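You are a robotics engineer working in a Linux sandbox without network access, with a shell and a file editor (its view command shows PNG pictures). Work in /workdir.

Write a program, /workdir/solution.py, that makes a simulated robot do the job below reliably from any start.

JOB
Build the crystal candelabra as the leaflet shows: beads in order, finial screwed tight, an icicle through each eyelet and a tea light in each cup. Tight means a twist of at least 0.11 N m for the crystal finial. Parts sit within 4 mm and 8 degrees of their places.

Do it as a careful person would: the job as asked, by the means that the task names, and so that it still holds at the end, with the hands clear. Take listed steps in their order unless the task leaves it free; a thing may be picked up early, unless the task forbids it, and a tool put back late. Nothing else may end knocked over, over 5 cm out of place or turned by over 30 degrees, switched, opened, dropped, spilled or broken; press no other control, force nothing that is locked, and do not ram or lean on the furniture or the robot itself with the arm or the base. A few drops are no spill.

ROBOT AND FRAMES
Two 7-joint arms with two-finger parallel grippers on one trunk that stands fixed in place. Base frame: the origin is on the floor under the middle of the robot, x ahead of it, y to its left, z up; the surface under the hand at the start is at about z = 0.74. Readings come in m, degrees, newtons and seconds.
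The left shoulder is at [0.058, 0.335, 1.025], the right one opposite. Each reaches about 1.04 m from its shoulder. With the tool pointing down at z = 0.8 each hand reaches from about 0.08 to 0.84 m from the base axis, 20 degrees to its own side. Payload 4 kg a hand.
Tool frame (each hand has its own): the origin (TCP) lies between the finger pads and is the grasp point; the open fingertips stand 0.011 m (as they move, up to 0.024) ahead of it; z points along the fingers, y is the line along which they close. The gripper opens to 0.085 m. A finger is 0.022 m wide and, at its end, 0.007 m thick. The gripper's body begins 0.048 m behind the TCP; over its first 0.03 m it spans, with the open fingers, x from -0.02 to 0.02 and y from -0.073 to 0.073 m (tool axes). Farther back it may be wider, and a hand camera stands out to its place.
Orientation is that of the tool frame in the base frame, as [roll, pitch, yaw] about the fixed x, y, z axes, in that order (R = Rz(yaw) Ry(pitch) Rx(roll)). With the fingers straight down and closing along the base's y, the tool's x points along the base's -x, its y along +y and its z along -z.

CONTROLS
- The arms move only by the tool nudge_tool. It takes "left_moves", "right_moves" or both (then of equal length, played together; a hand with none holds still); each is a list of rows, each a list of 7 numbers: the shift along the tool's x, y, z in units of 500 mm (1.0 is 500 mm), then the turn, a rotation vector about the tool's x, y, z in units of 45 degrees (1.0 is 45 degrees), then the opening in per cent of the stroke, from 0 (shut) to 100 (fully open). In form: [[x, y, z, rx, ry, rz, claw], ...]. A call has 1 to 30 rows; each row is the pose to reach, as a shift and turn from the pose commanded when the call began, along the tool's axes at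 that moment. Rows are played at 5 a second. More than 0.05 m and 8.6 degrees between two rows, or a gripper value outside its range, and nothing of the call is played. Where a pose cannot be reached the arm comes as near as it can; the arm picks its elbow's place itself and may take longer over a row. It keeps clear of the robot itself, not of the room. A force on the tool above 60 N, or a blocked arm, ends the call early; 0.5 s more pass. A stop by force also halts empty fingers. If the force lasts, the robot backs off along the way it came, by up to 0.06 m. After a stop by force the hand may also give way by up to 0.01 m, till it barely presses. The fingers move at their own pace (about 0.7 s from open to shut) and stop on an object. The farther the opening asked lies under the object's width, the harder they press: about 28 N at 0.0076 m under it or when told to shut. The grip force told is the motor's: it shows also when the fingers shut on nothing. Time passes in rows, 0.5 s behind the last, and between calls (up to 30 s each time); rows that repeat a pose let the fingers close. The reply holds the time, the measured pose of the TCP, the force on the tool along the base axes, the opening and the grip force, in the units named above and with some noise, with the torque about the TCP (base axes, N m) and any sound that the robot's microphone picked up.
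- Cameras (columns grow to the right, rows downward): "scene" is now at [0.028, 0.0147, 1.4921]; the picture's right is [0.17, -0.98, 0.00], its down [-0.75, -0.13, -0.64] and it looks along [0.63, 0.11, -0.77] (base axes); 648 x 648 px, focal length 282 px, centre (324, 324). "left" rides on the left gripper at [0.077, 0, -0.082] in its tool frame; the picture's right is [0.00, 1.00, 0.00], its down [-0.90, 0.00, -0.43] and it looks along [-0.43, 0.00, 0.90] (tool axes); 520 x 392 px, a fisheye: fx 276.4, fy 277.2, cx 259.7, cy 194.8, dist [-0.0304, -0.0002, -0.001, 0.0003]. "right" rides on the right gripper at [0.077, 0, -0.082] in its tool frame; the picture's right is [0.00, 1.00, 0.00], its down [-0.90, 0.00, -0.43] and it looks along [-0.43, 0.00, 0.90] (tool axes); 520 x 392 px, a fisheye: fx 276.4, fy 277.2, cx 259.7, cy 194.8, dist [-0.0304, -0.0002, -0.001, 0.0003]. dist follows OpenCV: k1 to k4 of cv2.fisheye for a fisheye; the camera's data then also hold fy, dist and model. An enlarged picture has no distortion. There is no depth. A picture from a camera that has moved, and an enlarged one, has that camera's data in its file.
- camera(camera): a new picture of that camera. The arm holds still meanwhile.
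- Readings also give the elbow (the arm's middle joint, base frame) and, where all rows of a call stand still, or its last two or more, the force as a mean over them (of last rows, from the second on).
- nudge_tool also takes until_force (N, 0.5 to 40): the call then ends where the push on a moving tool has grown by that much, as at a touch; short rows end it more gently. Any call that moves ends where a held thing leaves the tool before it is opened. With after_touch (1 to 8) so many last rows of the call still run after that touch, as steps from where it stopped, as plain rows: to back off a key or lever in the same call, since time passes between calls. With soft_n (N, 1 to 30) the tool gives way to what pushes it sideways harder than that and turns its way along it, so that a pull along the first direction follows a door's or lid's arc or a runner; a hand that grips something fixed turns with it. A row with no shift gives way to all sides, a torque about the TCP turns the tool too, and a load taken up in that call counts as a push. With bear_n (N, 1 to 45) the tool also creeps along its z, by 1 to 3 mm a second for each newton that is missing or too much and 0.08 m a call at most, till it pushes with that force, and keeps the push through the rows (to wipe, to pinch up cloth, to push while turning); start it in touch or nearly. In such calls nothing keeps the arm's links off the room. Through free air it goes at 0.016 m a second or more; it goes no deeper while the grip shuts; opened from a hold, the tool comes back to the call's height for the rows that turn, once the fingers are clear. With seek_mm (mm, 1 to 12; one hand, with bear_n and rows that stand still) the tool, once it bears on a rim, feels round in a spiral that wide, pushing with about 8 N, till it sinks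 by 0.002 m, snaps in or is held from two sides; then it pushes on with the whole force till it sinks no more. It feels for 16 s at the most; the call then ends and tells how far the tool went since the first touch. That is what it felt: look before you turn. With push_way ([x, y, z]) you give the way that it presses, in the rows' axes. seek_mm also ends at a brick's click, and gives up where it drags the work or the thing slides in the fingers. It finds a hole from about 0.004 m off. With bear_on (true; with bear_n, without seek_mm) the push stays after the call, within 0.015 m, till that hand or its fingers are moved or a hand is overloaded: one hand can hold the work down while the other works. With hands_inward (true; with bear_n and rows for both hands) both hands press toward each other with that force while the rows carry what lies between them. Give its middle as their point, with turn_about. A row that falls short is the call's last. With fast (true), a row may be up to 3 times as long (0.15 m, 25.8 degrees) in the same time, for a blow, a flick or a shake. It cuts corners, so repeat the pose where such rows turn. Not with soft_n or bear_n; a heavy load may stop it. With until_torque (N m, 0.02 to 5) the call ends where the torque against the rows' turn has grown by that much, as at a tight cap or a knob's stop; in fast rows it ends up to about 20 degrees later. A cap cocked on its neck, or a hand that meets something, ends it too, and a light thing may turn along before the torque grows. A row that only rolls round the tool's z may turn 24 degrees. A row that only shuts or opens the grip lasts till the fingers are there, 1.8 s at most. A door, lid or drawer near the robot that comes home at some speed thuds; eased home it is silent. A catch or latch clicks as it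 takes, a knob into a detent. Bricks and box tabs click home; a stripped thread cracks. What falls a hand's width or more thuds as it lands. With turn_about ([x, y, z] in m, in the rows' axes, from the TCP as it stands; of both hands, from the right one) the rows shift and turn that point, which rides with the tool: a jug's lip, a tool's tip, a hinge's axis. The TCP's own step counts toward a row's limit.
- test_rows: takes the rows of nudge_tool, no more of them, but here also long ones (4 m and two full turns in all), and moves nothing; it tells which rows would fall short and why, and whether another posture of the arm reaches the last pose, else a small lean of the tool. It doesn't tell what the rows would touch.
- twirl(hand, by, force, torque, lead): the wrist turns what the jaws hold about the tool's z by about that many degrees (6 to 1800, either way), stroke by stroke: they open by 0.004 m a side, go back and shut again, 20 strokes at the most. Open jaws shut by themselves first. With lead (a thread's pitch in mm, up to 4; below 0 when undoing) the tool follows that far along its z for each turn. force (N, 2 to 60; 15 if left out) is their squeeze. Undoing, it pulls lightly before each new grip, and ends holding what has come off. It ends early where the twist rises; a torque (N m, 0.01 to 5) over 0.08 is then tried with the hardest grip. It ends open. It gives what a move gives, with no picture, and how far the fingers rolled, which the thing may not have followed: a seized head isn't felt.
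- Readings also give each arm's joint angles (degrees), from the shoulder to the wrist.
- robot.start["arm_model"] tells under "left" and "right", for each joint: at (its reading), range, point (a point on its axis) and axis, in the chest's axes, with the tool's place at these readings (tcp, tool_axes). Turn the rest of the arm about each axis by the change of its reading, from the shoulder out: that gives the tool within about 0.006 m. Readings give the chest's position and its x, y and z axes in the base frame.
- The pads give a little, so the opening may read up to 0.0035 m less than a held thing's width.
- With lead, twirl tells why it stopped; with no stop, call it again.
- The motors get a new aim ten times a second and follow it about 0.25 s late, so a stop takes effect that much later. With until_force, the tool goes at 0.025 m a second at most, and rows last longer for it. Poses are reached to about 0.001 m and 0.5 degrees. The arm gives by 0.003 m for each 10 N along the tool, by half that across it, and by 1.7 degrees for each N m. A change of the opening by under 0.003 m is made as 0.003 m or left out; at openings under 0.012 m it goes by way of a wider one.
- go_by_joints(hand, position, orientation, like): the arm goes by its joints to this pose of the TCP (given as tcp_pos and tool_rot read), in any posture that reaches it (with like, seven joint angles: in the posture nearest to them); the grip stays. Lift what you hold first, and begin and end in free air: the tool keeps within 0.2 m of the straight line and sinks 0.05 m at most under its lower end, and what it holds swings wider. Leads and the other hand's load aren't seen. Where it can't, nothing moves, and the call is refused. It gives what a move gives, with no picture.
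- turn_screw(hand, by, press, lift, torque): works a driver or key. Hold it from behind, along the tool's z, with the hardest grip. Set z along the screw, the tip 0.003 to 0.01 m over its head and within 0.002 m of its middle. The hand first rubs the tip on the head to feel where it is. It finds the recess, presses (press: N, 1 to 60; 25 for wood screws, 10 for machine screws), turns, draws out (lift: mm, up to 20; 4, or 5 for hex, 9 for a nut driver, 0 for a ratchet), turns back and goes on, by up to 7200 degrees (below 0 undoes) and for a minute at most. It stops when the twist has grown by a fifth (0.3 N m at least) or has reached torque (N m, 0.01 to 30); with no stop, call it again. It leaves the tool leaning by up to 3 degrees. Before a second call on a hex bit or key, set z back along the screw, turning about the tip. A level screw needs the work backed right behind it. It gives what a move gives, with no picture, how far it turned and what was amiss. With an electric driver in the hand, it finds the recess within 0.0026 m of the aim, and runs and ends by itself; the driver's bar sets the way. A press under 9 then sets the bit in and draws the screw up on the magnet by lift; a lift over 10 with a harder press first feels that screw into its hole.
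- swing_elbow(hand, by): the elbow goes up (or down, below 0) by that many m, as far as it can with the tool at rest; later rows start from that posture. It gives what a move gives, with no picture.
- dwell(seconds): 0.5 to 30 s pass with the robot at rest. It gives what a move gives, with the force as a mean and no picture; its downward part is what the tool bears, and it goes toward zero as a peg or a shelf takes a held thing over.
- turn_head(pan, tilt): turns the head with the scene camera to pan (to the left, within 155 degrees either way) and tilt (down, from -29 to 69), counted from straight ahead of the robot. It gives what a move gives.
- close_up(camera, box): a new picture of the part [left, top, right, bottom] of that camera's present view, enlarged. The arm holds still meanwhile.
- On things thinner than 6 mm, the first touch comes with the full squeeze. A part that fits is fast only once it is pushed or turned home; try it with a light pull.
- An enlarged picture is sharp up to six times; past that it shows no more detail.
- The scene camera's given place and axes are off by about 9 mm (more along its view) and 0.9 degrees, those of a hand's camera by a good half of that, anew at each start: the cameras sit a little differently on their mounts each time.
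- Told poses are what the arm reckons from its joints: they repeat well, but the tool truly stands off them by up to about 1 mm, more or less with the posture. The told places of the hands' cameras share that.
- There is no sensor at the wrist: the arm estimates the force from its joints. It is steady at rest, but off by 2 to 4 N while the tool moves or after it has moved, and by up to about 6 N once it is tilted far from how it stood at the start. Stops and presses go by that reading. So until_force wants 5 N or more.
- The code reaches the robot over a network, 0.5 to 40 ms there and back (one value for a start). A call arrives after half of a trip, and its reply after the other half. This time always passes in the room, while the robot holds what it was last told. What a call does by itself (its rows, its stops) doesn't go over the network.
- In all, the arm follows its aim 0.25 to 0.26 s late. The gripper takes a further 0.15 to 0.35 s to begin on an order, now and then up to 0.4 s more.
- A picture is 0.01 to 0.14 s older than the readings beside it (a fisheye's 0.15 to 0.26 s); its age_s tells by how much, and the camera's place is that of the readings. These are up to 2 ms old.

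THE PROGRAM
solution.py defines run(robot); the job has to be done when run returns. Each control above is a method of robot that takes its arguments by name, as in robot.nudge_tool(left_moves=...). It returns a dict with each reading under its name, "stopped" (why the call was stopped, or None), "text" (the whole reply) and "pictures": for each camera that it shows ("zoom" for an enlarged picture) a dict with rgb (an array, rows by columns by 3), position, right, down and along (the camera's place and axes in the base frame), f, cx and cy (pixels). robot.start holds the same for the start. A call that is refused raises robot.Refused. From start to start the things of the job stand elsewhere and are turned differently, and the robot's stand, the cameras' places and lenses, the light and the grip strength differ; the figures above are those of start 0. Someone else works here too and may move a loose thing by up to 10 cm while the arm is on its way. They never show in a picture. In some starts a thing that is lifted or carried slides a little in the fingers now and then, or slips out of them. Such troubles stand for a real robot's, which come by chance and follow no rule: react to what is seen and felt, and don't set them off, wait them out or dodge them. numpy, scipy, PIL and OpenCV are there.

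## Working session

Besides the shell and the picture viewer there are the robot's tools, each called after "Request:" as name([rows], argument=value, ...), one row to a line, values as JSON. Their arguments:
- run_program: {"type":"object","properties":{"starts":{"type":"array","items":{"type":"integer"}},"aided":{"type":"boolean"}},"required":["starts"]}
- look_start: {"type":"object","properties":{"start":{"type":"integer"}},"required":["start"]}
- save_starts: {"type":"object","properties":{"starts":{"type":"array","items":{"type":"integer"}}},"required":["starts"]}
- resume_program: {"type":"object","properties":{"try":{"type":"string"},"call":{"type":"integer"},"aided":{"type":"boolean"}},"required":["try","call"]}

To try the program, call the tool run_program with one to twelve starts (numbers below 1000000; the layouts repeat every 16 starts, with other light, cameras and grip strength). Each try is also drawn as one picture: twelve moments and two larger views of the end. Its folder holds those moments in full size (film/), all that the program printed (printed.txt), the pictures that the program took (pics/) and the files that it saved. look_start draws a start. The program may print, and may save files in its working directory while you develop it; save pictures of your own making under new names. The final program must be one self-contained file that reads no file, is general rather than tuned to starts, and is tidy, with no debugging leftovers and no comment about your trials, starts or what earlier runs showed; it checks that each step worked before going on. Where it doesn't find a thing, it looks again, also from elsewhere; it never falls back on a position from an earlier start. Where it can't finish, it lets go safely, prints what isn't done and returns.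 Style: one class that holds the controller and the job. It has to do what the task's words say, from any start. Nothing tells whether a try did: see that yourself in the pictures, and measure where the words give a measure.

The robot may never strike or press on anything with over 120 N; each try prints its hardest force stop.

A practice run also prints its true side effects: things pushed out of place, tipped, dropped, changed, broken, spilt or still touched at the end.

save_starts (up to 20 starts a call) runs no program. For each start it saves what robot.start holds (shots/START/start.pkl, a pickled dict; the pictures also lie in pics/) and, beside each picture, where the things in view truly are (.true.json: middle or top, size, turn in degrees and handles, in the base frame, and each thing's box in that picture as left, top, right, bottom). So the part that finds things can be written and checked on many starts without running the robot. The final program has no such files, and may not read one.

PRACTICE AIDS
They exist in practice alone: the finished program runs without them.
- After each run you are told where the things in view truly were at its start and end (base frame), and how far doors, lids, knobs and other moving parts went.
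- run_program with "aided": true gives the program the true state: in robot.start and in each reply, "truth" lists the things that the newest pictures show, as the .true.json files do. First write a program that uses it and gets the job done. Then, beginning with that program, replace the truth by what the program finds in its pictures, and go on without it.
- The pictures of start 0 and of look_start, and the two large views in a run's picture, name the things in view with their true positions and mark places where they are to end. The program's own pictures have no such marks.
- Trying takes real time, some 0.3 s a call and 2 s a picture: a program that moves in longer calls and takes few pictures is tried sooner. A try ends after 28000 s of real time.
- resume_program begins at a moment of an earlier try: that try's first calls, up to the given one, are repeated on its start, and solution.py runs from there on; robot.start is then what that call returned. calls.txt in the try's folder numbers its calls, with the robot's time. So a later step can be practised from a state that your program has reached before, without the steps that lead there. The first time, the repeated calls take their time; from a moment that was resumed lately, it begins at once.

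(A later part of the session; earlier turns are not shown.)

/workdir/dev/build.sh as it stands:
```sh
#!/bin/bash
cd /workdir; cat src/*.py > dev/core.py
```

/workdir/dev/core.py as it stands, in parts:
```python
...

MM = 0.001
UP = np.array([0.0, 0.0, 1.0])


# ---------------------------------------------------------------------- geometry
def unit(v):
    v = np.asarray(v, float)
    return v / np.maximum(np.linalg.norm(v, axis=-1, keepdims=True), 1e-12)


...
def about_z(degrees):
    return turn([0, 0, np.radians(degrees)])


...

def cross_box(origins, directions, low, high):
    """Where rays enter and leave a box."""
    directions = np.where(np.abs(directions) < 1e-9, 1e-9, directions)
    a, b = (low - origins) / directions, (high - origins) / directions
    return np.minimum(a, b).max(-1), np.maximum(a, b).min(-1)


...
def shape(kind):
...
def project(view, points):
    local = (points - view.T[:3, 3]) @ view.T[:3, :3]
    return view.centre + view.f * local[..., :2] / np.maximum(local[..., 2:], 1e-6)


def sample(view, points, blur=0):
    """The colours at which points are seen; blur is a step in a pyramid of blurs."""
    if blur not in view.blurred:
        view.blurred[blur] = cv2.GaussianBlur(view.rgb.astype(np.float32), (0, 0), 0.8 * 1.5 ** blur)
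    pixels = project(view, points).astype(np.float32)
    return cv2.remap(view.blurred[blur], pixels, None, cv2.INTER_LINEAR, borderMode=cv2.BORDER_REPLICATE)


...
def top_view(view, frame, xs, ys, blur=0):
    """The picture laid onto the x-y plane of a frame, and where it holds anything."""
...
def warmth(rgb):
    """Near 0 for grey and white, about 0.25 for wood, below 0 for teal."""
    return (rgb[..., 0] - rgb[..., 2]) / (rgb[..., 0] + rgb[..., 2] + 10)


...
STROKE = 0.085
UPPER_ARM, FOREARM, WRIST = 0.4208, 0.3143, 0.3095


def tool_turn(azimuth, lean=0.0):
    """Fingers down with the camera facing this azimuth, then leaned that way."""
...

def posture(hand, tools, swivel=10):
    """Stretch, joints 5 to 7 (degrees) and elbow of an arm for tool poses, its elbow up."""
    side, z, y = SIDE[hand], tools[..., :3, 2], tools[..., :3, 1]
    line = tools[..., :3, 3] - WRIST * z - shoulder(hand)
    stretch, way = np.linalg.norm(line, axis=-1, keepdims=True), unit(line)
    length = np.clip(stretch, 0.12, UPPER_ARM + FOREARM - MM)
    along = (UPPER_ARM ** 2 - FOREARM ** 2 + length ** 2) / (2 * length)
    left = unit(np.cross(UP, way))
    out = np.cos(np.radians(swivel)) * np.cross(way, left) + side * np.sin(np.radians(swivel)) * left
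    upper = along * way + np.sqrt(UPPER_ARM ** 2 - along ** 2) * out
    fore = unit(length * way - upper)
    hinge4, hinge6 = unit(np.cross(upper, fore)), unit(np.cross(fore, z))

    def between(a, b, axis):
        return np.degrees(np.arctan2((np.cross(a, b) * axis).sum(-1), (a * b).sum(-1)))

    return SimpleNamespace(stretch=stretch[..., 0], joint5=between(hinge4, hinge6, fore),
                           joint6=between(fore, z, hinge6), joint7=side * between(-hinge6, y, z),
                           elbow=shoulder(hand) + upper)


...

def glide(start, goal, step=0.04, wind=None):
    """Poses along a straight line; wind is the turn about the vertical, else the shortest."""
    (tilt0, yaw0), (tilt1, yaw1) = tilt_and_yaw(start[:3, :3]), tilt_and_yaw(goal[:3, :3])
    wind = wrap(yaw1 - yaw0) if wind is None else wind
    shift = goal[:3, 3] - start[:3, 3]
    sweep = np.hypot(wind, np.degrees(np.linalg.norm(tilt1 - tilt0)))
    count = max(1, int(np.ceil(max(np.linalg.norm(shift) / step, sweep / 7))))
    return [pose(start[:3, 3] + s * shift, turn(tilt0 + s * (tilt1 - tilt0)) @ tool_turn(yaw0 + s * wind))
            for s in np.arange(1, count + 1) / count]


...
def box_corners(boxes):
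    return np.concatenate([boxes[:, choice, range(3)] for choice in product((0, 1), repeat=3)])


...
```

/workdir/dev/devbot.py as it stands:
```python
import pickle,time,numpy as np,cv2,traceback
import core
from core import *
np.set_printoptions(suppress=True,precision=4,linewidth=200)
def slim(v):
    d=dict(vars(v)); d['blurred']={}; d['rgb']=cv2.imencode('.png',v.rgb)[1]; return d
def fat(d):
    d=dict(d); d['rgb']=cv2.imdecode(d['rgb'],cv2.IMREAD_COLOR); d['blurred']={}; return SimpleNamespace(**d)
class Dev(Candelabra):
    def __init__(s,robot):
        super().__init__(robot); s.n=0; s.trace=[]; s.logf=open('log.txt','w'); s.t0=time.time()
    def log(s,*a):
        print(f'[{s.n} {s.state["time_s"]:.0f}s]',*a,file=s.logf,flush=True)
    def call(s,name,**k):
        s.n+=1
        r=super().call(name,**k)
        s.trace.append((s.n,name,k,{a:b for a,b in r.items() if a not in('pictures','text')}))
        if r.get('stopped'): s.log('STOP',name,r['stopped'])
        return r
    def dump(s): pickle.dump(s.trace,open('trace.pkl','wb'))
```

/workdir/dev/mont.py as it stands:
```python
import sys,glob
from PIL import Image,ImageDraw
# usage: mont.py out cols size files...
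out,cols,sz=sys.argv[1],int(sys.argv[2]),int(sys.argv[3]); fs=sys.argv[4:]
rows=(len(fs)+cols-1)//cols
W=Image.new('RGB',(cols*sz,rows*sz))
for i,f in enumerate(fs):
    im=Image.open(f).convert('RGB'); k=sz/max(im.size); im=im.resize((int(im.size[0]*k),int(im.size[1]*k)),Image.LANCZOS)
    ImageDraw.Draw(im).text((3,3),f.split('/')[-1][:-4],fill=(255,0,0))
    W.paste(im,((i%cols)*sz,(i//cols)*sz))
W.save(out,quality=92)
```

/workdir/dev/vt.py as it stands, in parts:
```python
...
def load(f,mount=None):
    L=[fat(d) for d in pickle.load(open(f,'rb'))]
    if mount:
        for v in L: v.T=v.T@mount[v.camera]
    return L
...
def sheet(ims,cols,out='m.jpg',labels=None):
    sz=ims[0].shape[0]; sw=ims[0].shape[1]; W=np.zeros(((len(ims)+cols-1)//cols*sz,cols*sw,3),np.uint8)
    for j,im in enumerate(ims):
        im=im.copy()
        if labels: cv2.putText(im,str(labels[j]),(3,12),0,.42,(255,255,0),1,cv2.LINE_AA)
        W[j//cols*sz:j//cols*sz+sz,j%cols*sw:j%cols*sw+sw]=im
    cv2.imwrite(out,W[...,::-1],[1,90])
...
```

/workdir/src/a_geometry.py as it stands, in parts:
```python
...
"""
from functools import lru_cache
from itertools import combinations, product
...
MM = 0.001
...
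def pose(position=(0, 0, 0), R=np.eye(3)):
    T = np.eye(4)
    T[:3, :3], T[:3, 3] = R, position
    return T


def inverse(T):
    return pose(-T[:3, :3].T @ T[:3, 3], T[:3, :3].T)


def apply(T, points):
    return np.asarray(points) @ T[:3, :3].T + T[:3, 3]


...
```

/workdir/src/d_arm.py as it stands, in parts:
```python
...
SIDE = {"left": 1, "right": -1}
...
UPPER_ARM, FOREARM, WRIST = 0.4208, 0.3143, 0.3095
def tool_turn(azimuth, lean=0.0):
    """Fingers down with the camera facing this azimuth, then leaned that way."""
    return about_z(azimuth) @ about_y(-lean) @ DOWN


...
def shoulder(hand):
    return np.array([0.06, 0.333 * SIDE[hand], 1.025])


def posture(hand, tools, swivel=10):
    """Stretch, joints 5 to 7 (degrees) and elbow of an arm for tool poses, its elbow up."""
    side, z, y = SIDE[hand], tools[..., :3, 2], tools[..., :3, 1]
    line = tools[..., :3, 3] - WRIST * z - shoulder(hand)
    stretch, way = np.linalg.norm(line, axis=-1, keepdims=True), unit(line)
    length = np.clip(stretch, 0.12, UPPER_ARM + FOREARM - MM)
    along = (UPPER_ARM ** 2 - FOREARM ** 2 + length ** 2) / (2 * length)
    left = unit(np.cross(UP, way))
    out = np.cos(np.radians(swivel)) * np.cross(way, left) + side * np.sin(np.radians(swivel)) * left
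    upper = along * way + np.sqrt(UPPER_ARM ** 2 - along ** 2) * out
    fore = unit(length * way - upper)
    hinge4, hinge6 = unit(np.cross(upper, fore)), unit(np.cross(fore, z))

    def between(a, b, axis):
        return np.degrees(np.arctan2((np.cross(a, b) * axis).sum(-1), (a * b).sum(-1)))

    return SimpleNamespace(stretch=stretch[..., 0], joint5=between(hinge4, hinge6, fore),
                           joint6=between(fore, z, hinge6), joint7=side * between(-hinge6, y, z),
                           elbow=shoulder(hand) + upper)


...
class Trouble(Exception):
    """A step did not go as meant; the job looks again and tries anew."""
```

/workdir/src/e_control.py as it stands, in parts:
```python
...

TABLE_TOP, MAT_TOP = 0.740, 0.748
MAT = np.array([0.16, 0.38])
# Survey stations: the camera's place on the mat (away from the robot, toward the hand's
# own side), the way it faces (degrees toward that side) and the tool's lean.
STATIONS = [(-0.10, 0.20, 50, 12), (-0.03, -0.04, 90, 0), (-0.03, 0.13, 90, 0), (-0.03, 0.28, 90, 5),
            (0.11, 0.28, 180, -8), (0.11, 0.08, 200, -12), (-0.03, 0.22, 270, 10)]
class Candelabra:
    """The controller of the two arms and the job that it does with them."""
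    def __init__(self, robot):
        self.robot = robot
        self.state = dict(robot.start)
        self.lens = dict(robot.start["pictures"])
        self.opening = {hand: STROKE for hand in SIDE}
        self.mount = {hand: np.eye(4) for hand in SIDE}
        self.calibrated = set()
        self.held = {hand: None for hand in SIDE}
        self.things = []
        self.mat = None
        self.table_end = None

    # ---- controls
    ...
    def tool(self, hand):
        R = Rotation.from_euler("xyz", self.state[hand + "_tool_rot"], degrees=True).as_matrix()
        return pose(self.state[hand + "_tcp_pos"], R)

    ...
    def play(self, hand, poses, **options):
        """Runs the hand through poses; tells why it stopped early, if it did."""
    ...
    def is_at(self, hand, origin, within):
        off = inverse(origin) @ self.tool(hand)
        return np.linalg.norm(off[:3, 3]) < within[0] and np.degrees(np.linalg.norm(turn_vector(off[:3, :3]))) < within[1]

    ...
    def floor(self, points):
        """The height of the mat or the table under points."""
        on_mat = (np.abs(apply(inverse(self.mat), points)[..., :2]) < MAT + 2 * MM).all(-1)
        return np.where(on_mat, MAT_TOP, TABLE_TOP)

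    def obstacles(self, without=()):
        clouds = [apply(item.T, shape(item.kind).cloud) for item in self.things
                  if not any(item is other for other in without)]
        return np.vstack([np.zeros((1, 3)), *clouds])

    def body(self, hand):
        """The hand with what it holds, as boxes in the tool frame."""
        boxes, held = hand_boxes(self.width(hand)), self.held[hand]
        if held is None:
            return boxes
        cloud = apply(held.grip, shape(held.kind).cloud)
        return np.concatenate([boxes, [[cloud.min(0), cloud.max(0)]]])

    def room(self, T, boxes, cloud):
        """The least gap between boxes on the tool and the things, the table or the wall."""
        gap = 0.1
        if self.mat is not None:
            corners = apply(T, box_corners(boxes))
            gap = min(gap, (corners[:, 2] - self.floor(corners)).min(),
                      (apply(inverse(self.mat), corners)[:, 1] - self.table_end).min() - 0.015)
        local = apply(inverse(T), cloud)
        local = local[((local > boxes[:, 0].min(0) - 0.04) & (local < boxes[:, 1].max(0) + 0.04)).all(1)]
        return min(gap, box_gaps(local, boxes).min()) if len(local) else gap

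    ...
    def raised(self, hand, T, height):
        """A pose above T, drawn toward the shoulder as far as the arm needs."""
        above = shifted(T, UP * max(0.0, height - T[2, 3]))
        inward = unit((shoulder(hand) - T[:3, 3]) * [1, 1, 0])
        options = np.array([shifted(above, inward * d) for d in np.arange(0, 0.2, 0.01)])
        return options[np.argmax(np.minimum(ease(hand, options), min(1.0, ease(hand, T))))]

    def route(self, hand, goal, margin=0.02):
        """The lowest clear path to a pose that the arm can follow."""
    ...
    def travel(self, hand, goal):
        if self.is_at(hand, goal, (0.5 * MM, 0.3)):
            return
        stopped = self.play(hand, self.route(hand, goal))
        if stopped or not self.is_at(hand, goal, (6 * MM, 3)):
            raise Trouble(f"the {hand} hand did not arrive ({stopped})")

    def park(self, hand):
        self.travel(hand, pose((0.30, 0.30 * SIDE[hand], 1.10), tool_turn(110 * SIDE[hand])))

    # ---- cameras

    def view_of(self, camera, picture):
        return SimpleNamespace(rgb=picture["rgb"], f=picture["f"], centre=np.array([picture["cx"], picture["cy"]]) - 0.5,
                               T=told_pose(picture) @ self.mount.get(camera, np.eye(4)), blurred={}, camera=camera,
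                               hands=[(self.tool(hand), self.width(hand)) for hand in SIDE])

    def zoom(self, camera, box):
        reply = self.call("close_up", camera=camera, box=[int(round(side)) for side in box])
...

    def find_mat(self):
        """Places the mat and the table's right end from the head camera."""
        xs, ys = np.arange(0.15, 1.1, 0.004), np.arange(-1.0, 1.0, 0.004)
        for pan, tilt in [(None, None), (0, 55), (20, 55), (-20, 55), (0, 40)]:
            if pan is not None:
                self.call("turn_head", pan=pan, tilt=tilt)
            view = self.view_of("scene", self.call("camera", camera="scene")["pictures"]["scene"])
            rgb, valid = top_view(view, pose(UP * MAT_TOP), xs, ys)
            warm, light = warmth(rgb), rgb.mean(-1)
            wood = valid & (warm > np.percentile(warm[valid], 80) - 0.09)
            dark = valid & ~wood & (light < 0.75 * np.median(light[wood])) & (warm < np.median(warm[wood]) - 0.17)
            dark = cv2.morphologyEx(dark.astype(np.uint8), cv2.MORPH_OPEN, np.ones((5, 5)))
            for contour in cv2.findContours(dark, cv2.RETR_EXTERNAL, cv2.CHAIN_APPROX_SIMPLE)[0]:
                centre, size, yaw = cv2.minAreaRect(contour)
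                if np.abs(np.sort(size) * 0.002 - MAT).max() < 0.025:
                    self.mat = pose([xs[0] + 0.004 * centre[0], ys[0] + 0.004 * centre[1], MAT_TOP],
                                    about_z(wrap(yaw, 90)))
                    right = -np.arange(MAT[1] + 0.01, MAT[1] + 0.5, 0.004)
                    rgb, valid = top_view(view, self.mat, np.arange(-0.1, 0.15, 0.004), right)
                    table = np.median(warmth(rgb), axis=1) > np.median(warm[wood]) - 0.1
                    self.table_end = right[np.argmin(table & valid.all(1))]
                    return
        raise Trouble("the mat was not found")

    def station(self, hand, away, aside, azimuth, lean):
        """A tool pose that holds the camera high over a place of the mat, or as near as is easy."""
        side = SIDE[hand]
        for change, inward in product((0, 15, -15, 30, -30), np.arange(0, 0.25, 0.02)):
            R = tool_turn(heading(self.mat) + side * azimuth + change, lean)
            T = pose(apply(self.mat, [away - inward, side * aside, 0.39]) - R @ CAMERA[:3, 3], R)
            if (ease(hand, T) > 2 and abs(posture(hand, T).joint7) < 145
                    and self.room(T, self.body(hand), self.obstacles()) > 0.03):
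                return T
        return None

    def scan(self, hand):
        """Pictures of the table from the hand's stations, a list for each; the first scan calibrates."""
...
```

```bash
cd /workdir && python - <<'EOF'
import re
p='src/e_control.py'; s=open(p).read()
s=s.replace('''        stopped = self.play(hand, self.route(hand, goal))
        if stopped or not self.is_at(hand, goal, (6 * MM, 3)):
            raise Trouble(f"the {hand} hand did not arrive ({stopped})")

    def park(self, hand):
        self.travel(hand, pose((0.30, 0.30 * SIDE[hand], 1.10), tool_turn(110 * SIDE[hand])))
''','''        path = self.route(hand, goal)
        while path:
            self.mind_elbow(hand)
            count = 8 if self.wall_gap(self.state[hand + "_elbow"]) < 0.2 else 22
            count += 3 * (len(path) <= count + 3)
            part, path = path[:count], path[count:]
            stopped = self.play(hand, part)
            if stopped or not self.is_at(hand, part[-1], (8 * MM, 3)):
                raise Trouble(f"the {hand} hand did not arrive ({stopped})")

    def mind_elbow(self, hand):
        """In free air, brings a strayed elbow back up and away from the wall."""
        joints, T = self.state[hand + "_joint angles"], self.tool(hand)
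        roll = ELBOW_ROLL[hand]
        least = roll - (12 if self.wall_gap(self.state[hand + "_elbow"]) < 0.11 else 45)
        if least < joints[2] < roll + 40 or self.room(T, self.body(hand), self.obstacles()) < 0.04:
            return
        reach = T[:3, 3] - WRIST * T[:3, 2] - shoulder(hand)
        like = [0.6 * roll - SIDE[hand] * np.degrees(np.arctan2(reach[1], reach[0])), joints[1], roll, joints[3],
                posture(hand, T).joint5, joints[5], np.clip(joints[6] + 0.45 * (roll - joints[2]), -170, 170)]
        if abs(like[6]) < 170:
            with suppress(self.robot.Refused):
                self.call("go_by_joints", hand=hand, position=self.state[hand + "_tcp_pos"],
                          orientation=self.state[hand + "_tool_rot"], like=[float(joint) for joint in like])

    def park(self, hand):
        """Takes a hand out of the other's way; before the mat is known, out of the head camera's."""
        place = np.array([0.30, 0.29 * SIDE[hand], 1.10])
        if self.mat is not None:
            place = apply(self.mat, [0.42 - self.mat[0, 3], 0.34 * SIDE[hand], 1.07 - MAT_TOP])
        options = np.array([pose(place, tool_turn(azimuth)) for azimuth in range(0, 360, 15)])
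        joint = np.clip(self.state[hand + "_joint angles"][6], -110, 110)
        self.travel(hand, options[np.argmin(np.abs(posture(hand, options).joint7 - joint))])
''')
s=s.replace('''            gap = min(gap, (corners[:, 2] - self.floor(corners)).min(),
                      (apply(inverse(self.mat), corners)[:, 1] - self.table_end).min() - 0.015)
''','''            gap = min(gap, (corners[:, 2] - self.floor(corners)).min(), self.wall_gap(corners).min())
''')
s=s.replace('''    def obstacles(self''','''    def wall_gap(self, points):
        if self.mat is None:
            return np.asarray(points)[..., 1] + 0.45
        return apply(inverse(self.mat), points)[..., 1] - WALL

    def obstacles(self''')
s=s.replace('''        self.table_end = None
''','')
s=s.replace('''                    right = -np.arange(MAT[1] + 0.01, MAT[1] + 0.5, 0.004)
                    rgb, valid = top_view(view, self.mat, np.arange(-0.1, 0.15, 0.004), right)
                    table = np.median(warmth(rgb), axis=1) > np.median(warm[wood]) - 0.1
                    self.table_end = right[np.argmin(table & valid.all(1))]
''','')
s=s.replace('Places the mat and the table\'s right end from','Places the mat from')
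s=s.replace('MAT = np.array([0.16, 0.38])\n','MAT = np.array([0.16, 0.38])\nWALL = -0.54\nELBOW_ROLL = {"left": -10, "right": 20}\n')
open(p,'w').write(s)
p='src/a_geometry.py'; s=open(p).read()
s=s.replace('from functools','from contextlib import suppress\nfrom functools'); open(p,'w').write(s)
p='src/d_arm.py'; s=open(p).read()
s=s.replace('swivel=10','swivel=0'); open(p,'w').write(s)
EOF
dev/build.sh; cat > solution.py <<'EOF'
import sys,os,time
sys.path.insert(0,'/workdir/dev')
from devbot import *
def run(robot):
    c=Dev(robot); t=time.time()
    try:
        for h in SIDE: c.park(h)
        c.find_mat(); sc=c.view_of('scene',c.state['pictures']['scene'])
        st={h:[[slim(v) for v in s] for s in c.scan(h)] for h in SIDE}
        pickle.dump(dict(st=st,mat=c.mat,mount=c.mount,scene=slim(sc)),open('scan.pkl','wb'))
    finally:
        c.dump()
        E=np.array([r['right_elbow'] for n,_,_,r in c.trace if 'right_elbow' in r])
        print('wall gap',c.wall_gap(E).min().round(3),'rejoint',sum(n=='go_by_joints' for _,n,_,_ in c.trace),'real',round(time.time()-t))
EOF
```

```text
(no output)
```

Request:
run_program(starts=[10,11,1,4])

```text
start 10: the program crashed; ended at 13 s after 12 calls; force stops 0; side effects: none; picture: runs/011_start10/film.png
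truly, at the start (base frame, m): candelabra base middle [0.545, 0.186, 0.84], turned -76.0 degrees; silver stem foot middle [0.696, 0.089, 0.761], turned -55.0 degrees; teal crystal bead middle [0.609, -0.125, 0.762], turned 108.0 degrees; rhinestone spacer middle [0.676, 0.212, 0.753], turned 176.0 degrees; clear crystal ball middle [0.705, -0.106, 0.767], turned 107.0 degrees; rhinestone spacer middle [0.463, 0.155, 0.753], turned 102.0 degrees; candelabra crown middle [0.505, 0.522, 0.757], turned -128.0 degrees; teal crystal bead middle [0.683, -0.22, 0.754], turned 131.0 degrees; crystal peg cup middle [0.465, -0.214, 0.765], turned -166.0 degrees; gold tea light middle [0.312, 0.338, 0.765], turned -6.0 degrees; teal icicle middle [0.491, 0.289, 0.787], turned -76.0 degrees; crystal peg cup middle [0.391, 0.156, 0.765], turned -96.0 degrees; gold tea light middle [0.435, 0.243, 0.767], turned -81.0 degrees; teal icicle middle [0.532, 0.299, 0.787], turned -76.0 degrees; crystal peg cup middle [0.431, -0.028, 0.765], turned 43.0 degrees; gold tea light middle [0.279, 0.458, 0.764], turned -45.0 degrees
truly, at the end (base frame, m): candelabra base middle [0.545, 0.186, 0.84], turned -76.0 degrees; silver stem foot middle [0.696, 0.089, 0.761], turned -55.0 degrees; teal crystal bead middle [0.609, -0.125, 0.762], turned 108.0 degrees; rhinestone spacer middle [0.676, 0.212, 0.753], turned 176.0 degrees; clear crystal ball middle [0.705, -0.106, 0.767], turned 107.0 degrees; rhinestone spacer middle [0.463, 0.155, 0.753], turned 102.0 degrees; candelabra crown middle [0.505, 0.522, 0.757], turned -128.0 degrees; teal crystal bead middle [0.683, -0.22, 0.754], turned 131.0 degrees; crystal peg cup middle [0.465, -0.214, 0.765], turned -166.0 degrees; gold tea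 light middle [0.312, 0.338, 0.765], turned -6.0 degrees; teal icicle middle [0.491, 0.289, 0.787], turned -76.0 degrees; crystal peg cup middle [0.391, 0.156, 0.765], turned -96.0 degrees; gold tea light middle [0.435, 0.243, 0.767], turned -81.0 degrees; teal icicle middle [0.532, 0.299, 0.787], turned -76.0 degrees; crystal peg cup middle [0.431, -0.028, 0.765], turned 43.0 degrees; gold tea light middle [0.279, 0.458, 0.764], turned -45.0 degrees
wall gap 0.074 rejoint 1 real 9
Traceback (most recent call last):
  File "solution.py", line 8, in run
    c.find_mat(); sc=c.view_of('scene',c.state['pictures']['scene'])
    ~~~~~~~~~~^^
  File "/workdir/dev/core.py", line 745, in find_mat
    raise Trouble("the mat was not found")
core.Trouble: the mat was not found

start 11: the program ran to its end; ended at 83 s after 142 calls; force stops 0; side effects: none; picture: runs/011_start11/film.png
truly, at the start (base frame, m): candelabra base middle [0.465, 0.04, 0.84], turned -93.0 degrees; silver stem foot middle [0.564, 0.001, 0.761], turned 89.0 degrees; teal crystal bead middle [0.424, -0.129, 0.762], turned 170.0 degrees; rhinestone spacer middle [0.617, 0.058, 0.749], turned -17.0 degrees; clear crystal ball middle [0.552, -0.212, 0.767], turned -156.0 degrees; rhinestone spacer middle [0.468, -0.266, 0.753], turned -80.0 degrees; candelabra crown middle [0.512, 0.293, 0.757], turned -93.0 degrees; teal crystal bead middle [0.295, 0.009, 0.762], turned -18.0 degrees; crystal peg cup middle [0.316, -0.331, 0.759], turned 14.0 degrees; gold tea light middle [0.298, 0.139, 0.767], turned 1.0 degrees; teal icicle middle [0.443, 0.154, 0.787], turned -93.0 degrees; crystal peg cup middle [0.359, 0.081, 0.765], turned 167.0 degrees; gold tea light middle [0.348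, 0.248, 0.767], turned -11.0 degrees; teal icicle middle [0.485, 0.152, 0.787], turned -93.0 degrees; crystal peg cup middle [0.316, -0.14, 0.762], turned -83.0 degrees; gold tea light middle [0.283, 0.271, 0.764], turned -169.0 degrees
truly, at the end (base frame, m): candelabra base middle [0.465, 0.04, 0.84], turned -93.0 degrees; silver stem foot middle [0.564, 0.001, 0.761], turned 89.0 degrees; teal crystal bead middle [0.424, -0.129, 0.762], turned 170.0 degrees; rhinestone spacer middle [0.617, 0.058, 0.749], turned -17.0 degrees; clear crystal ball middle [0.552, -0.212, 0.767], turned -156.0 degrees; rhinestone spacer middle [0.468, -0.266, 0.753], turned -80.0 degrees; candelabra crown middle [0.512, 0.293, 0.757], turned -93.0 degrees; teal crystal bead middle [0.295, 0.009, 0.762], turned -18.0 degrees; crystal peg cup middle [0.316, -0.331, 0.759], turned 14.0 degrees; gold tea light middle [0.298, 0.139, 0.767], turned 1.0 degrees; teal icicle middle [0.443, 0.154, 0.787], turned -93.0 degrees; crystal peg cup middle [0.359, 0.081, 0.765], turned 167.0 degrees; gold tea light middle [0.348, 0.248, 0.767], turned -11.0 degrees; teal icicle middle [0.485, 0.152, 0.787], turned -93.0 degrees; crystal peg cup middle [0.316, -0.14, 0.762], turned -83.0 degrees; gold tea light middle [0.283, 0.271, 0.764], turned -169.0 degrees
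wall gap 0.012 rejoint 2 real 81

start 1: the program crashed; ended at 14 s after 13 calls; force stops 0; side effects: none; picture: runs/011_start1/film.png
truly, at the start (base frame, m): candelabra base middle [0.62, -0.063, 0.84], turned -94.0 degrees; silver stem foot middle [0.659, -0.283, 0.761], turned 12.0 degrees; teal crystal bead middle [0.688, -0.422, 0.762], turned 37.0 degrees; rhinestone spacer middle [0.751, -0.051, 0.753], turned 104.0 degrees; clear crystal ball middle [0.71, -0.358, 0.767], turned 154.0 degrees; rhinestone spacer middle [0.436, -0.39, 0.753], turned 29.0 degrees; candelabra crown middle [0.678, 0.259, 0.757], turned 166.0 degrees; teal crystal bead middle [0.578, -0.244, 0.762], turned 8.0 degrees; crystal peg cup middle [0.434, -0.223, 0.765], turned -149.0 degrees; gold tea light middle [0.518, 0.028, 0.767], turned -98.0 degrees; teal icicle middle [0.6, 0.051, 0.787], turned -94.0 degrees; crystal peg cup middle [0.462, -0.329, 0.762], turned -44.0 degrees; gold tea light middle [0.519, 0.082, 0.767], turned -100.0 degrees; teal icicle middle [0.642, 0.048, 0.787], turned -94.0 degrees; crystal peg cup middle [0.47, -0.103, 0.765], turned 175.0 degrees; gold tea light middle [0.517, 0.338, 0.764], turned -136.0 degrees
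truly, at the end (base frame, m): candelabra base middle [0.62, -0.063, 0.84], turned -94.0 degrees; silver stem foot middle [0.659, -0.283, 0.761], turned 12.0 degrees; teal crystal bead middle [0.688, -0.422, 0.762], turned 37.0 degrees; rhinestone spacer middle [0.751, -0.051, 0.753], turned 104.0 degrees; clear crystal ball middle [0.71, -0.358, 0.767], turned 154.0 degrees; rhinestone spacer middle [0.436, -0.39, 0.753], turned 29.0 degrees; candelabra crown middle [0.678, 0.259, 0.757], turned 166.0 degrees; teal crystal bead middle [0.578, -0.244, 0.762], turned 8.0 degrees; crystal peg cup middle [0.434, -0.223, 0.765], turned -149.0 degrees; gold tea light middle [0.518, 0.028, 0.767], turned -98.0 degrees; teal icicle middle [0.6, 0.051, 0.787], turned -94.0 degrees; crystal peg cup middle [0.462, -0.329, 0.762], turned -44.0 degrees; gold tea light middle [0.519, 0.082, 0.767], turned -100.0 degrees; teal icicle middle [0.642, 0.048, 0.787], turned -94.0 degrees; crystal peg cup middle [0.47, -0.103, 0.765], turned 175.0 degrees; gold tea light middle [0.517, 0.338, 0.764], turned -136.0 degrees
wall gap 0.081 rejoint 1 real 10
Traceback (most recent call last):
  File "solution.py", line 8, in run
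    c.find_mat(); sc=c.view_of('scene',c.state['pictures']['scene'])
    ~~~~~~~~~~^^
  File "/workdir/dev/core.py", line 745, in find_mat
    raise Trouble("the mat was not found")
core.Trouble: the mat was not found

start 4: the program crashed; ended at 11 s after 11 calls; force stops 0; side effects: none; picture: runs/011_start4/film.png
truly, at the start (base frame, m): candelabra base middle [0.497, 0.143, 0.84], turned -77.0 degrees; silver stem foot middle [0.58, 0.208, 0.761], turned -169.0 degrees; teal crystal bead middle [0.581, -0.108, 0.762], turned -150.0 degrees; rhinestone spacer middle [0.617, 0.105, 0.753], turned 64.0 degrees; clear crystal ball middle [0.778, -0.126, 0.759], turned -140.0 degrees; rhinestone spacer middle [0.404, 0.102, 0.753], turned -104.0 degrees; candelabra crown middle [0.455, 0.426, 0.757], turned -94.0 degrees; teal crystal bead middle [0.563, -0.041, 0.762], turned -125.0 degrees; crystal peg cup middle [0.489, -0.048, 0.765], turned -7.0 degrees; gold tea light middle [0.308, 0.384, 0.767], turned -62.0 degrees; teal icicle middle [0.444, 0.247, 0.787], turned -77.0 degrees; crystal peg cup middle [0.366, 0.094, 0.765], turned 104.0 degrees; gold tea light middle [0.25, 0.486, 0.765], turned -145.0 degrees; teal icicle middle [0.485, 0.256, 0.787], turned -77.0 degrees; crystal peg cup middle [0.419, -0.222, 0.765], turned -150.0 degrees; gold tea light middle [0.277, 0.228, 0.764], turned 26.0 degrees
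truly, at the end (base frame, m): candelabra base middle [0.497, 0.143, 0.84], turned -77.0 degrees; silver stem foot middle [0.58, 0.208, 0.761], turned -169.0 degrees; teal crystal bead middle [0.581, -0.108, 0.762], turned -150.0 degrees; rhinestone spacer middle [0.617, 0.105, 0.753], turned 64.0 degrees; clear crystal ball middle [0.778, -0.126, 0.759], turned -140.0 degrees; rhinestone spacer middle [0.404, 0.102, 0.753], turned -104.0 degrees; candelabra crown middle [0.455, 0.426, 0.757], turned -94.0 degrees; teal crystal bead middle [0.563, -0.041, 0.762], turned -125.0 degrees; crystal peg cup middle [0.489, -0.048, 0.765], turned -7.0 degrees; gold tea light middle [0.308, 0.384, 0.767], turned -62.0 degrees; teal icicle middle [0.444, 0.247, 0.787], turned -77.0 degrees; crystal peg cup middle [0.366, 0.094, 0.765], turned 104.0 degrees; gold tea light middle [0.25, 0.486, 0.765], turned -145.0 degrees; teal icicle middle [0.485, 0.256, 0.787], turned -77.0 degrees; crystal peg cup middle [0.419, -0.222, 0.765], turned -150.0 degrees; gold tea light middle [0.277, 0.228, 0.764], turned 26.0 degrees
wall gap 0.114 rejoint 0 real 8
Traceback (most recent call last):
  File "solution.py", line 8, in run
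    c.find_mat(); sc=c.view_of('scene',c.state['pictures']['scene'])
    ~~~~~~~~~~^^
  File "/workdir/dev/core.py", line 745, in find_mat
    raise Trouble("the mat was not found")
core.Trouble: the mat was not found
```

```bash
cd /workdir && python dev/mont.py m.jpg 4 390 $(for s in 10 1 4; do ls runs/011_start$s/pics/*scene.png | sed -n '2,3p'; done) runs/011_start11/film/06* runs/011_start11/film/08*; python - <<'EOF'
import pickle
tr=pickle.load(open('runs/011_start11/trace.pkl','rb'))
for n,name,k,r in tr:
    if name in('nudge_tool','go_by_joints') and 'left_moves' not in k and k.get('hand')!='left': print(n,name[:5],r['right_tcp_pos'],[round(j) for j in r['right_joint angles']],r['right_elbow'])
EOF
```

```text
2 nudge [0.3003, -0.2908, 1.1] [69, -17, 43, 106, 12, 86, -133] [0.0239, -0.4428, 1.4291]
75 nudge [0.3238, -0.2784, 1.0937] [88, -18, 55, 105, 17, 86, -86] [0.0651, -0.4528, 1.427]
76 nudge [0.3499, -0.2666, 1.0875] [111, -25, 65, 104, 28, 88, -45] [0.13, -0.485, 1.41]
77 go_by [0.3501, -0.2663, 1.0876] [63, -7, 41, 104, 10, 79, -20] [0.047, -0.3717, 1.443]
78 nudge [0.3727, -0.2555, 1.0811] [65, -2, 43, 102, 10, 77, 35] [0.0609, -0.344, 1.4449]
79 nudge [0.4042, -0.2404, 1.0744] [61, 4, 40, 99, 9, 75, 104] [0.0821, -0.304, 1.444]
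88 nudge [0.4246, -0.0073, 1.0551] [68, 28, 44, 74, -19, 85, 62] [0.1431, -0.1471, 1.394]
97 nudge [0.4175, -0.1774, 1.0558] [60, 14, 47, 93, -10, 78, 76] [0.119, -0.2432, 1.432]
106 nudge [0.409, -0.3345, 1.0631] [50, 7, 53, 98, -1, 77, 91] [0.1031, -0.291, 1.4422]
115 nudge [0.4885, -0.253, 1.0466] [62, 21, 70, 94, -21, 71, 9] [0.1421, -0.1972, 1.4161]
124 go_by [0.4889, -0.2533, 1.0466] [31, 12, 24, 94, -4, 67, -9] [0.1429, -0.2872, 1.4348]
125 nudge [0.5079, -0.034, 1.0409] [53, 28, 22, 73, 0, 74, -56] [0.1859, -0.1739, 1.395]
134 nudge [0.4212, -0.1009, 1.0703] [53, 14, 36, 89, -18, 77, -108] [0.1271, -0.2521, 1.4328]
142 nudge [0.4036, -0.3098, 1.0699] [42, 5, 43, 98, -4, 78, -103] [0.0951, -0.3081, 1.4439]
```

View /workdir/m.jpg

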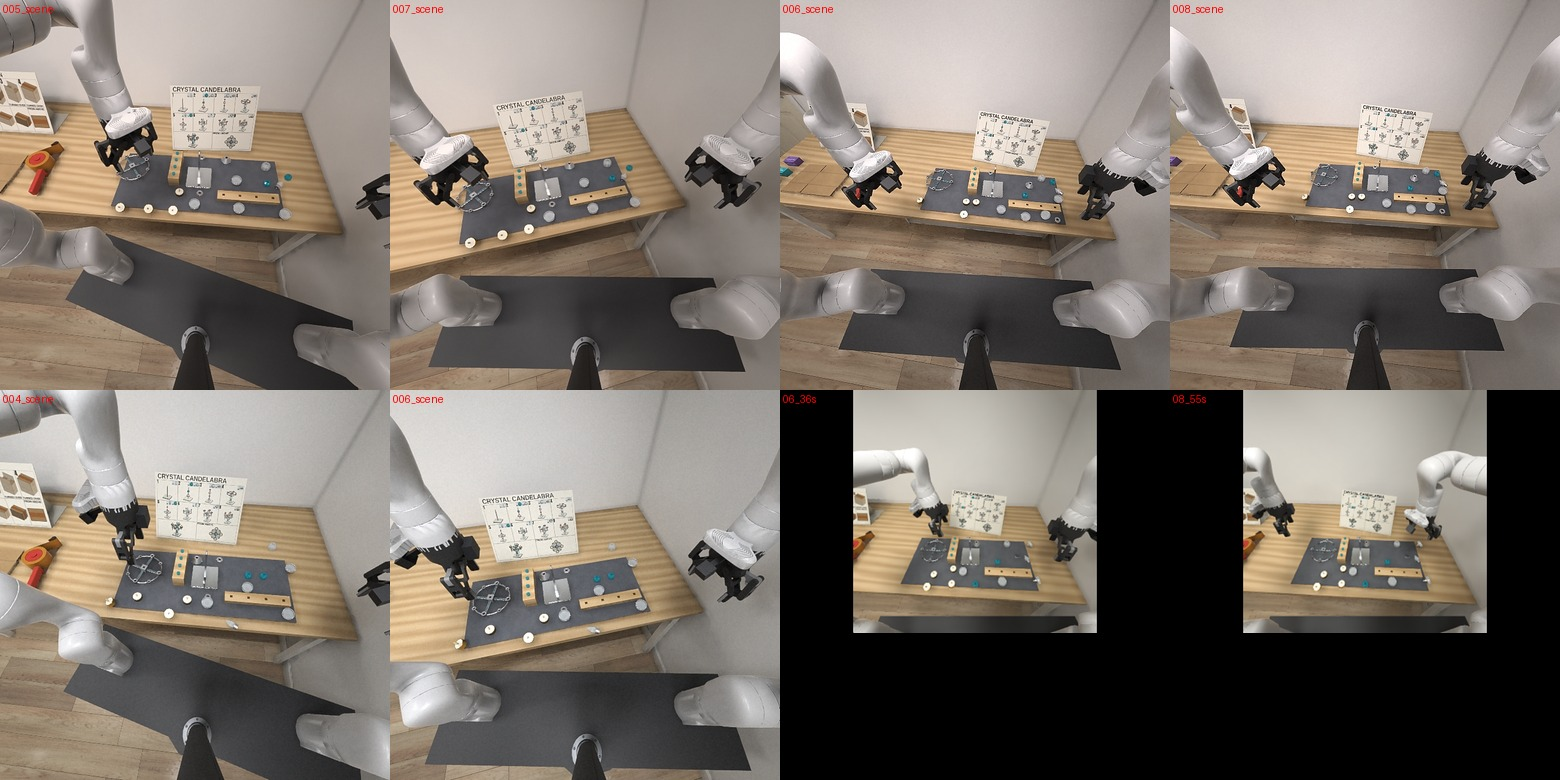

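```bash
cd /workdir && python - <<'EOF'
p='src/d_arm.py'; s=open(p).read()
a=s.index('def posture'); b=s.index('def glide')
s=s[:a]+'''def posture(hand, tools):
    """Stretch, elbow and joint angles of an arm for tool poses, its elbow up."""
    side, z, y = SIDE[hand], tools[..., :3, 2], tools[..., :3, 1]
    line = tools[..., :3, 3] - WRIST * z - shoulder(hand)
    stretch, way = np.linalg.norm(line, axis=-1, keepdims=True), unit(line)
    length = np.clip(stretch, 0.12, UPPER_ARM + FOREARM - MM)
    along = (UPPER_ARM ** 2 - FOREARM ** 2 + length ** 2) / (2 * length)
    left = unit(np.cross(UP, way))
    out = np.cos(ELBOW_TO_LEFT) * np.cross(way, left) + np.sin(ELBOW_TO_LEFT) * left
    upper = along * way + np.sqrt(UPPER_ARM ** 2 - along ** 2) * out
    fore = unit(length * way - upper)
    hinge2, hinge4, hinge6 = unit(np.cross(UP, upper)), unit(np.cross(upper, fore)), unit(np.cross(fore, z))

    def between(a, b, axis):
        return np.degrees(np.arctan2((np.cross(a, b) * axis).sum(-1), (a * b).sum(-1)))

    joints = [side * between(hinge2, np.array([0, 1, 0]), UP), between(UP, upper, hinge2),
              side * between(hinge2, hinge4, unit(upper)) * SIGN3, between(upper, fore, hinge4),
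              side * between(hinge4, hinge6, fore) * SIGN5, between(fore, z, hinge6), side * between(-hinge6, y, z)]
    return SimpleNamespace(stretch=stretch[..., 0], elbow=shoulder(hand) + upper, joints=joints,
                           ahead=(upper * np.cross(left, UP)).sum(-1))


def ease(hand, tools):
    """How far the arm is from its limits, in degrees or the like; below 0 it is beyond them."""
    arm = posture(hand, tools)
    return np.min([(0.722 - arm.stretch) * 500, (arm.stretch - 0.26) * 500, (arm.ahead - 0.03) * 200,
                   150 - np.abs(arm.joints[4]), 111 - arm.joints[5], arm.joints[5] - 15], axis=0)


'''+s[b:]
s=s.replace('WRIST = 0.4208, 0.3143, 0.3095\n','WRIST = 0.4208, 0.3143, 0.3095\nELBOW_TO_LEFT = np.radians(8)\nSIGN3=SIGN5=1\n')
open(p,'w').write(s)
p='src/e_control.py'; s=open(p).read()
s=s.replace('.joint7','.joints[6]').replace('ELBOW_ROLL = {"left": -10, "right": 20}\n','')
a=s.index('    def mind_elbow'); b=s.index('    # ---- cameras')
s=s[:a]+'''    def mind_elbow(self, hand):
        """In free air, brings a strayed elbow back up and away from the wall."""
        T, elbow = self.tool(hand), np.array(self.state[hand + "_elbow"])
        wanted = posture(hand, T)
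        strayed = (np.linalg.norm(elbow - wanted.elbow) > 0.08
                   or self.wall_gap(elbow) < min(0.11, self.wall_gap(wanted.elbow) - 0.025))
        if (strayed and wanted.ahead > 0.02 and abs(wanted.joints[6] - self.state[hand + "_joint angles"][6]) < 60
                and abs(wanted.joints[6]) < 170 and self.room(T, self.body(hand), self.obstacles()) > 0.04):
            with suppress(self.robot.Refused):
                self.call("go_by_joints", hand=hand, position=self.state[hand + "_tcp_pos"],
                          orientation=self.state[hand + "_tool_rot"], like=[float(joint) for joint in wanted.joints])

    def park(self, hand):
        """Takes a hand out of the other's way."""
        place = apply(self.mat, [0, 0.34 * SIDE[hand], 0])
        place = [shoulder(hand)[0] + 0.42, place[1], 1.05]
        options = np.array([pose(place, tool_turn(azimuth)) for azimuth in range(0, 360, 15)])
        joint = np.clip(self.state[hand + "_joint angles"][6], -110, 110)
        self.travel(hand, options[np.argmin(np.abs(posture(hand, options).joints[6] - joint))])

'''+s[b:]
s=s.replace('''        if self.mat is None:
            return np.asarray(points)[..., 1] + 0.45
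''','')
s=s.replace('''        gap = 0.1
        if self.mat is not None:
            corners = apply(T, box_corners(boxes))
            gap = min(gap, (corners[:, 2] - self.floor(corners)).min(), self.wall_gap(corners).min())
''','''        corners = apply(T, box_corners(boxes))
        gap = min(0.1, (corners[:, 2] - self.floor(corners)).min(), self.wall_gap(corners).min())
''')
s=s.replace('drawn toward the shoulder as far as the arm needs','drawn to or from the shoulder as far as the arm needs')
s=s.replace('for d in np.arange(0, 0.2, 0.01)])','for d in either_way(0.2, 0.01)])')
s=s.replace('product((0, 15, -15, 30, -30), np.arange(0, 0.25, 0.02))','product(either_way(30, 15), either_way(0.24, 0.02))')
a=s.index('    def find_mat'); b=s.index('    def station')
s=s[:a]+'''    def find_mat(self):
        for pan, tilt in [(None, None), (0, 55), (20, 55), (-20, 55), (0, 40)]:
            if pan is not None:
                self.call("turn_head", pan=pan, tilt=tilt)
            self.mat = mat_in(self.view_of("scene", self.call("camera", camera="scene")["pictures"]["scene"]))
            if self.mat is not None:
                return
        raise Trouble("the mat was not found")

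'''+s[b:]
s=s.replace('TABLE_TOP, MAT_TOP = 0.740, 0.748\nMAT = np.array([0.16, 0.38])\n','')
open(p,'w').write(s)
p='src/a_geometry.py'; s=open(p).read()
s=s.replace('def cross_box','''def either_way(limit, step):
    return sorted(np.arange(-limit, limit + step / 2, step), key=abs)


def cross_box''')
s=s.replace('MM = 0.001\n','MM = 0.001\nTABLE_TOP, MAT_TOP = 0.740, 0.748\nMAT = np.array([0.16, 0.38])\n'); open(p,'w').write(s)
p='src/c_vision.py'; s=open(p).read()
s+='''

def mat_in(view):
    """The pose of the dark rectangle that has wood all round it, or None."""
    step, best = 4 * MM, (0.0, None)
    xs, ys = np.arange(0.1, 1.1, step), np.arange(-0.9, 0.9, step)
    inner = np.round(2 * MAT[::-1] / step).astype(int)
    template = np.pad(np.pad(np.zeros(inner - 14), 7, constant_values=-1), 7, constant_values=1).astype(np.float32)
    template[template < 0] *= (template > 0).sum() / (template < 0).sum()
    for yaw in np.arange(-30, 30.1, 1.0):
        frame = pose(UP * MAT_TOP, about_z(yaw))
        rgb = sample(view, apply(frame, np.stack([*np.meshgrid(xs, ys), np.zeros((len(ys), len(xs)))], axis=-1)))
        contrast = cv2.matchTemplate(warmth(rgb), template, cv2.TM_CCORR) / (template > 0).sum()
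        _, score, _, corner = cv2.minMaxLoc(contrast)
        if score > best[0]:
            centre = np.array([xs[0], ys[0]]) + step * (corner + (np.array(template.shape[::-1]) - 1) / 2)
            best = (score, frame @ pose([*centre, 0]))
    return best[1] if best[0] > 0.07 else None
'''
open(p,'w').write(s)
EOF
dev/build.sh; cat > dev/t4.py <<'EOF'
from vt import *
import core,json
tr=pickle.load(open('runs/011_start11/trace.pkl','rb'))
for h in SIDE:
  k=0
  for n,name,_,r in tr:
    if name!='dwell': continue
    T=pose(r[h+'_tcp_pos'],Rotation.from_euler('xyz',r[h+'_tool_rot'],degrees=True).as_matrix())
    if np.hypot(*(T[:2,3]-shoulder(h)[:2]))<.4: continue
    best=None
    for a in np.radians(np.arange(-60,60,1.)):
        core.ELBOW_TO_LEFT=a; p=posture(h,T); d=np.linalg.norm(p.elbow-r[h+'_elbow'])
        if best is None or d<best[0]: best=(d,p)
    k+=1
    if k<4: print(h,np.round(best[1].joints),np.round(r[h+'_joint angles']))
ims=[]
for s in range(16):
    st=pickle.load(open(f'shots/{s}/start.pkl','rb'))
    c=Candelabra(SimpleNamespace(start=st)); v=c.view_of('scene',st['pictures']['scene']); t=time.time(); M=mat_in(v)
    im=v.rgb.copy(); cv2.polylines(im,[np.int32(project(v,apply(M,[[a*MAT[0],b*MAT[1],0] for a,b in((1,1),(1,-1),(-1,-1),(-1,1))])))],True,(255,0,0))
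    cv2.polylines(im,[np.int32(project(v,apply(M,[[a,WALL,-.008] for a in(-.2,.4)])))],False,(0,0,255))
    q=project(v,M[:3,3]).astype(int); ims.append(cv2.getRectSubPix(im,(390,200),(int(q[0])+30,int(q[1])-10)))
print(time.time()-t); sheet(ims,4)
EOF
python dev/t4.py
```

```text
left [  7.  25. -45.  80.  18.  83.  41.] [  8.  26. -44.  79.  18.  82.  41.]
left [-16.  16. -26.  90.   8.  68.  -9.] [-15.  17. -24.  89.   8.  68.  -7.]
left [ 18.  25. -26.  79.  22.  73. -64.] [ 20.  25. -23.  78.  21.  73. -62.]
right [ 66.  29.  41.  73. -19.  85.  61.] [ 68.  28.  44.  74. -19.  85.  62.]
right [ 59.  22.  67.  93. -22.  71.   8.] [ 62.  21.  70.  94. -21.  71.   9.]
right [ 51.  29.  20.  72.   1.  74. -57.] [ 53.  28.  22.  73.  -0.  74. -56.]
0.40326452255249023
```

View /workdir/m.jpg

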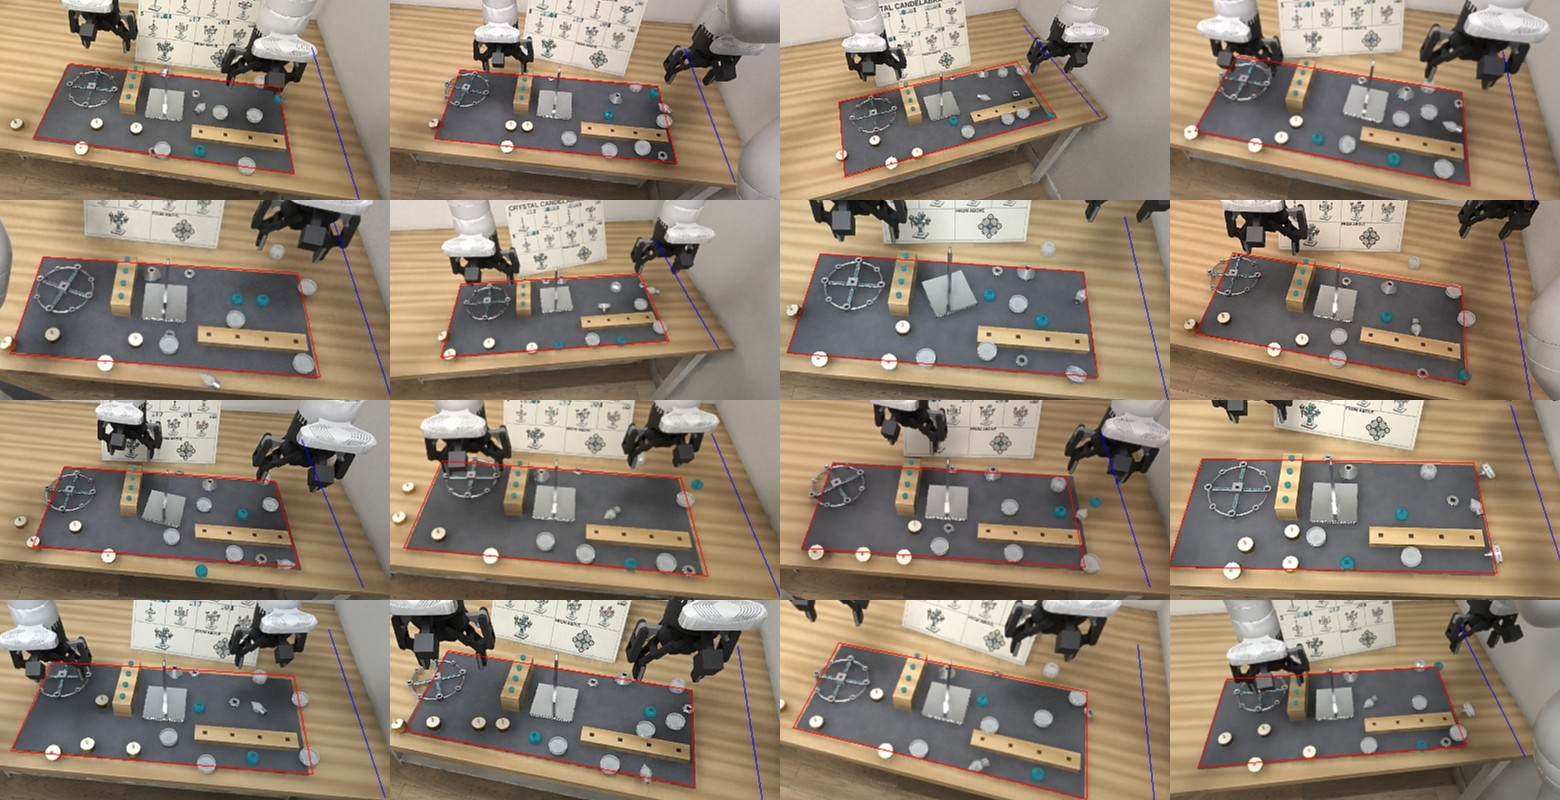

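```bash
cd /workdir && sed -i 's/ \* SIGN3//; s/ \* SIGN5//; /^SIGN3/d' src/d_arm.py && dev/build.sh && cat > solution.py <<'EOF'
import sys,os,time
sys.path.insert(0,'/workdir/dev')
from devbot import *
def run(robot):
    c=Dev(robot); t=time.time()
    try:
        c.find_mat(); c.park('right')
        st={h:[[slim(v) for v in s] for s in c.scan(h)] for h in SIDE}
        pickle.dump(dict(st=st,mat=c.mat,mount=c.mount),open('scan.pkl','wb'))
    finally:
        c.dump()
        E=np.array([r['right_elbow'] for n,_,_,r in c.trace if 'right_elbow' in r])
        print('wall gap',c.wall_gap(E).min().round(3),'rejoint',sum(n=='go_by_joints' for _,n,_,_ in c.trace),'real',round(time.time()-t),round(t)%10000)
EOF
```

```text
(no output)
```

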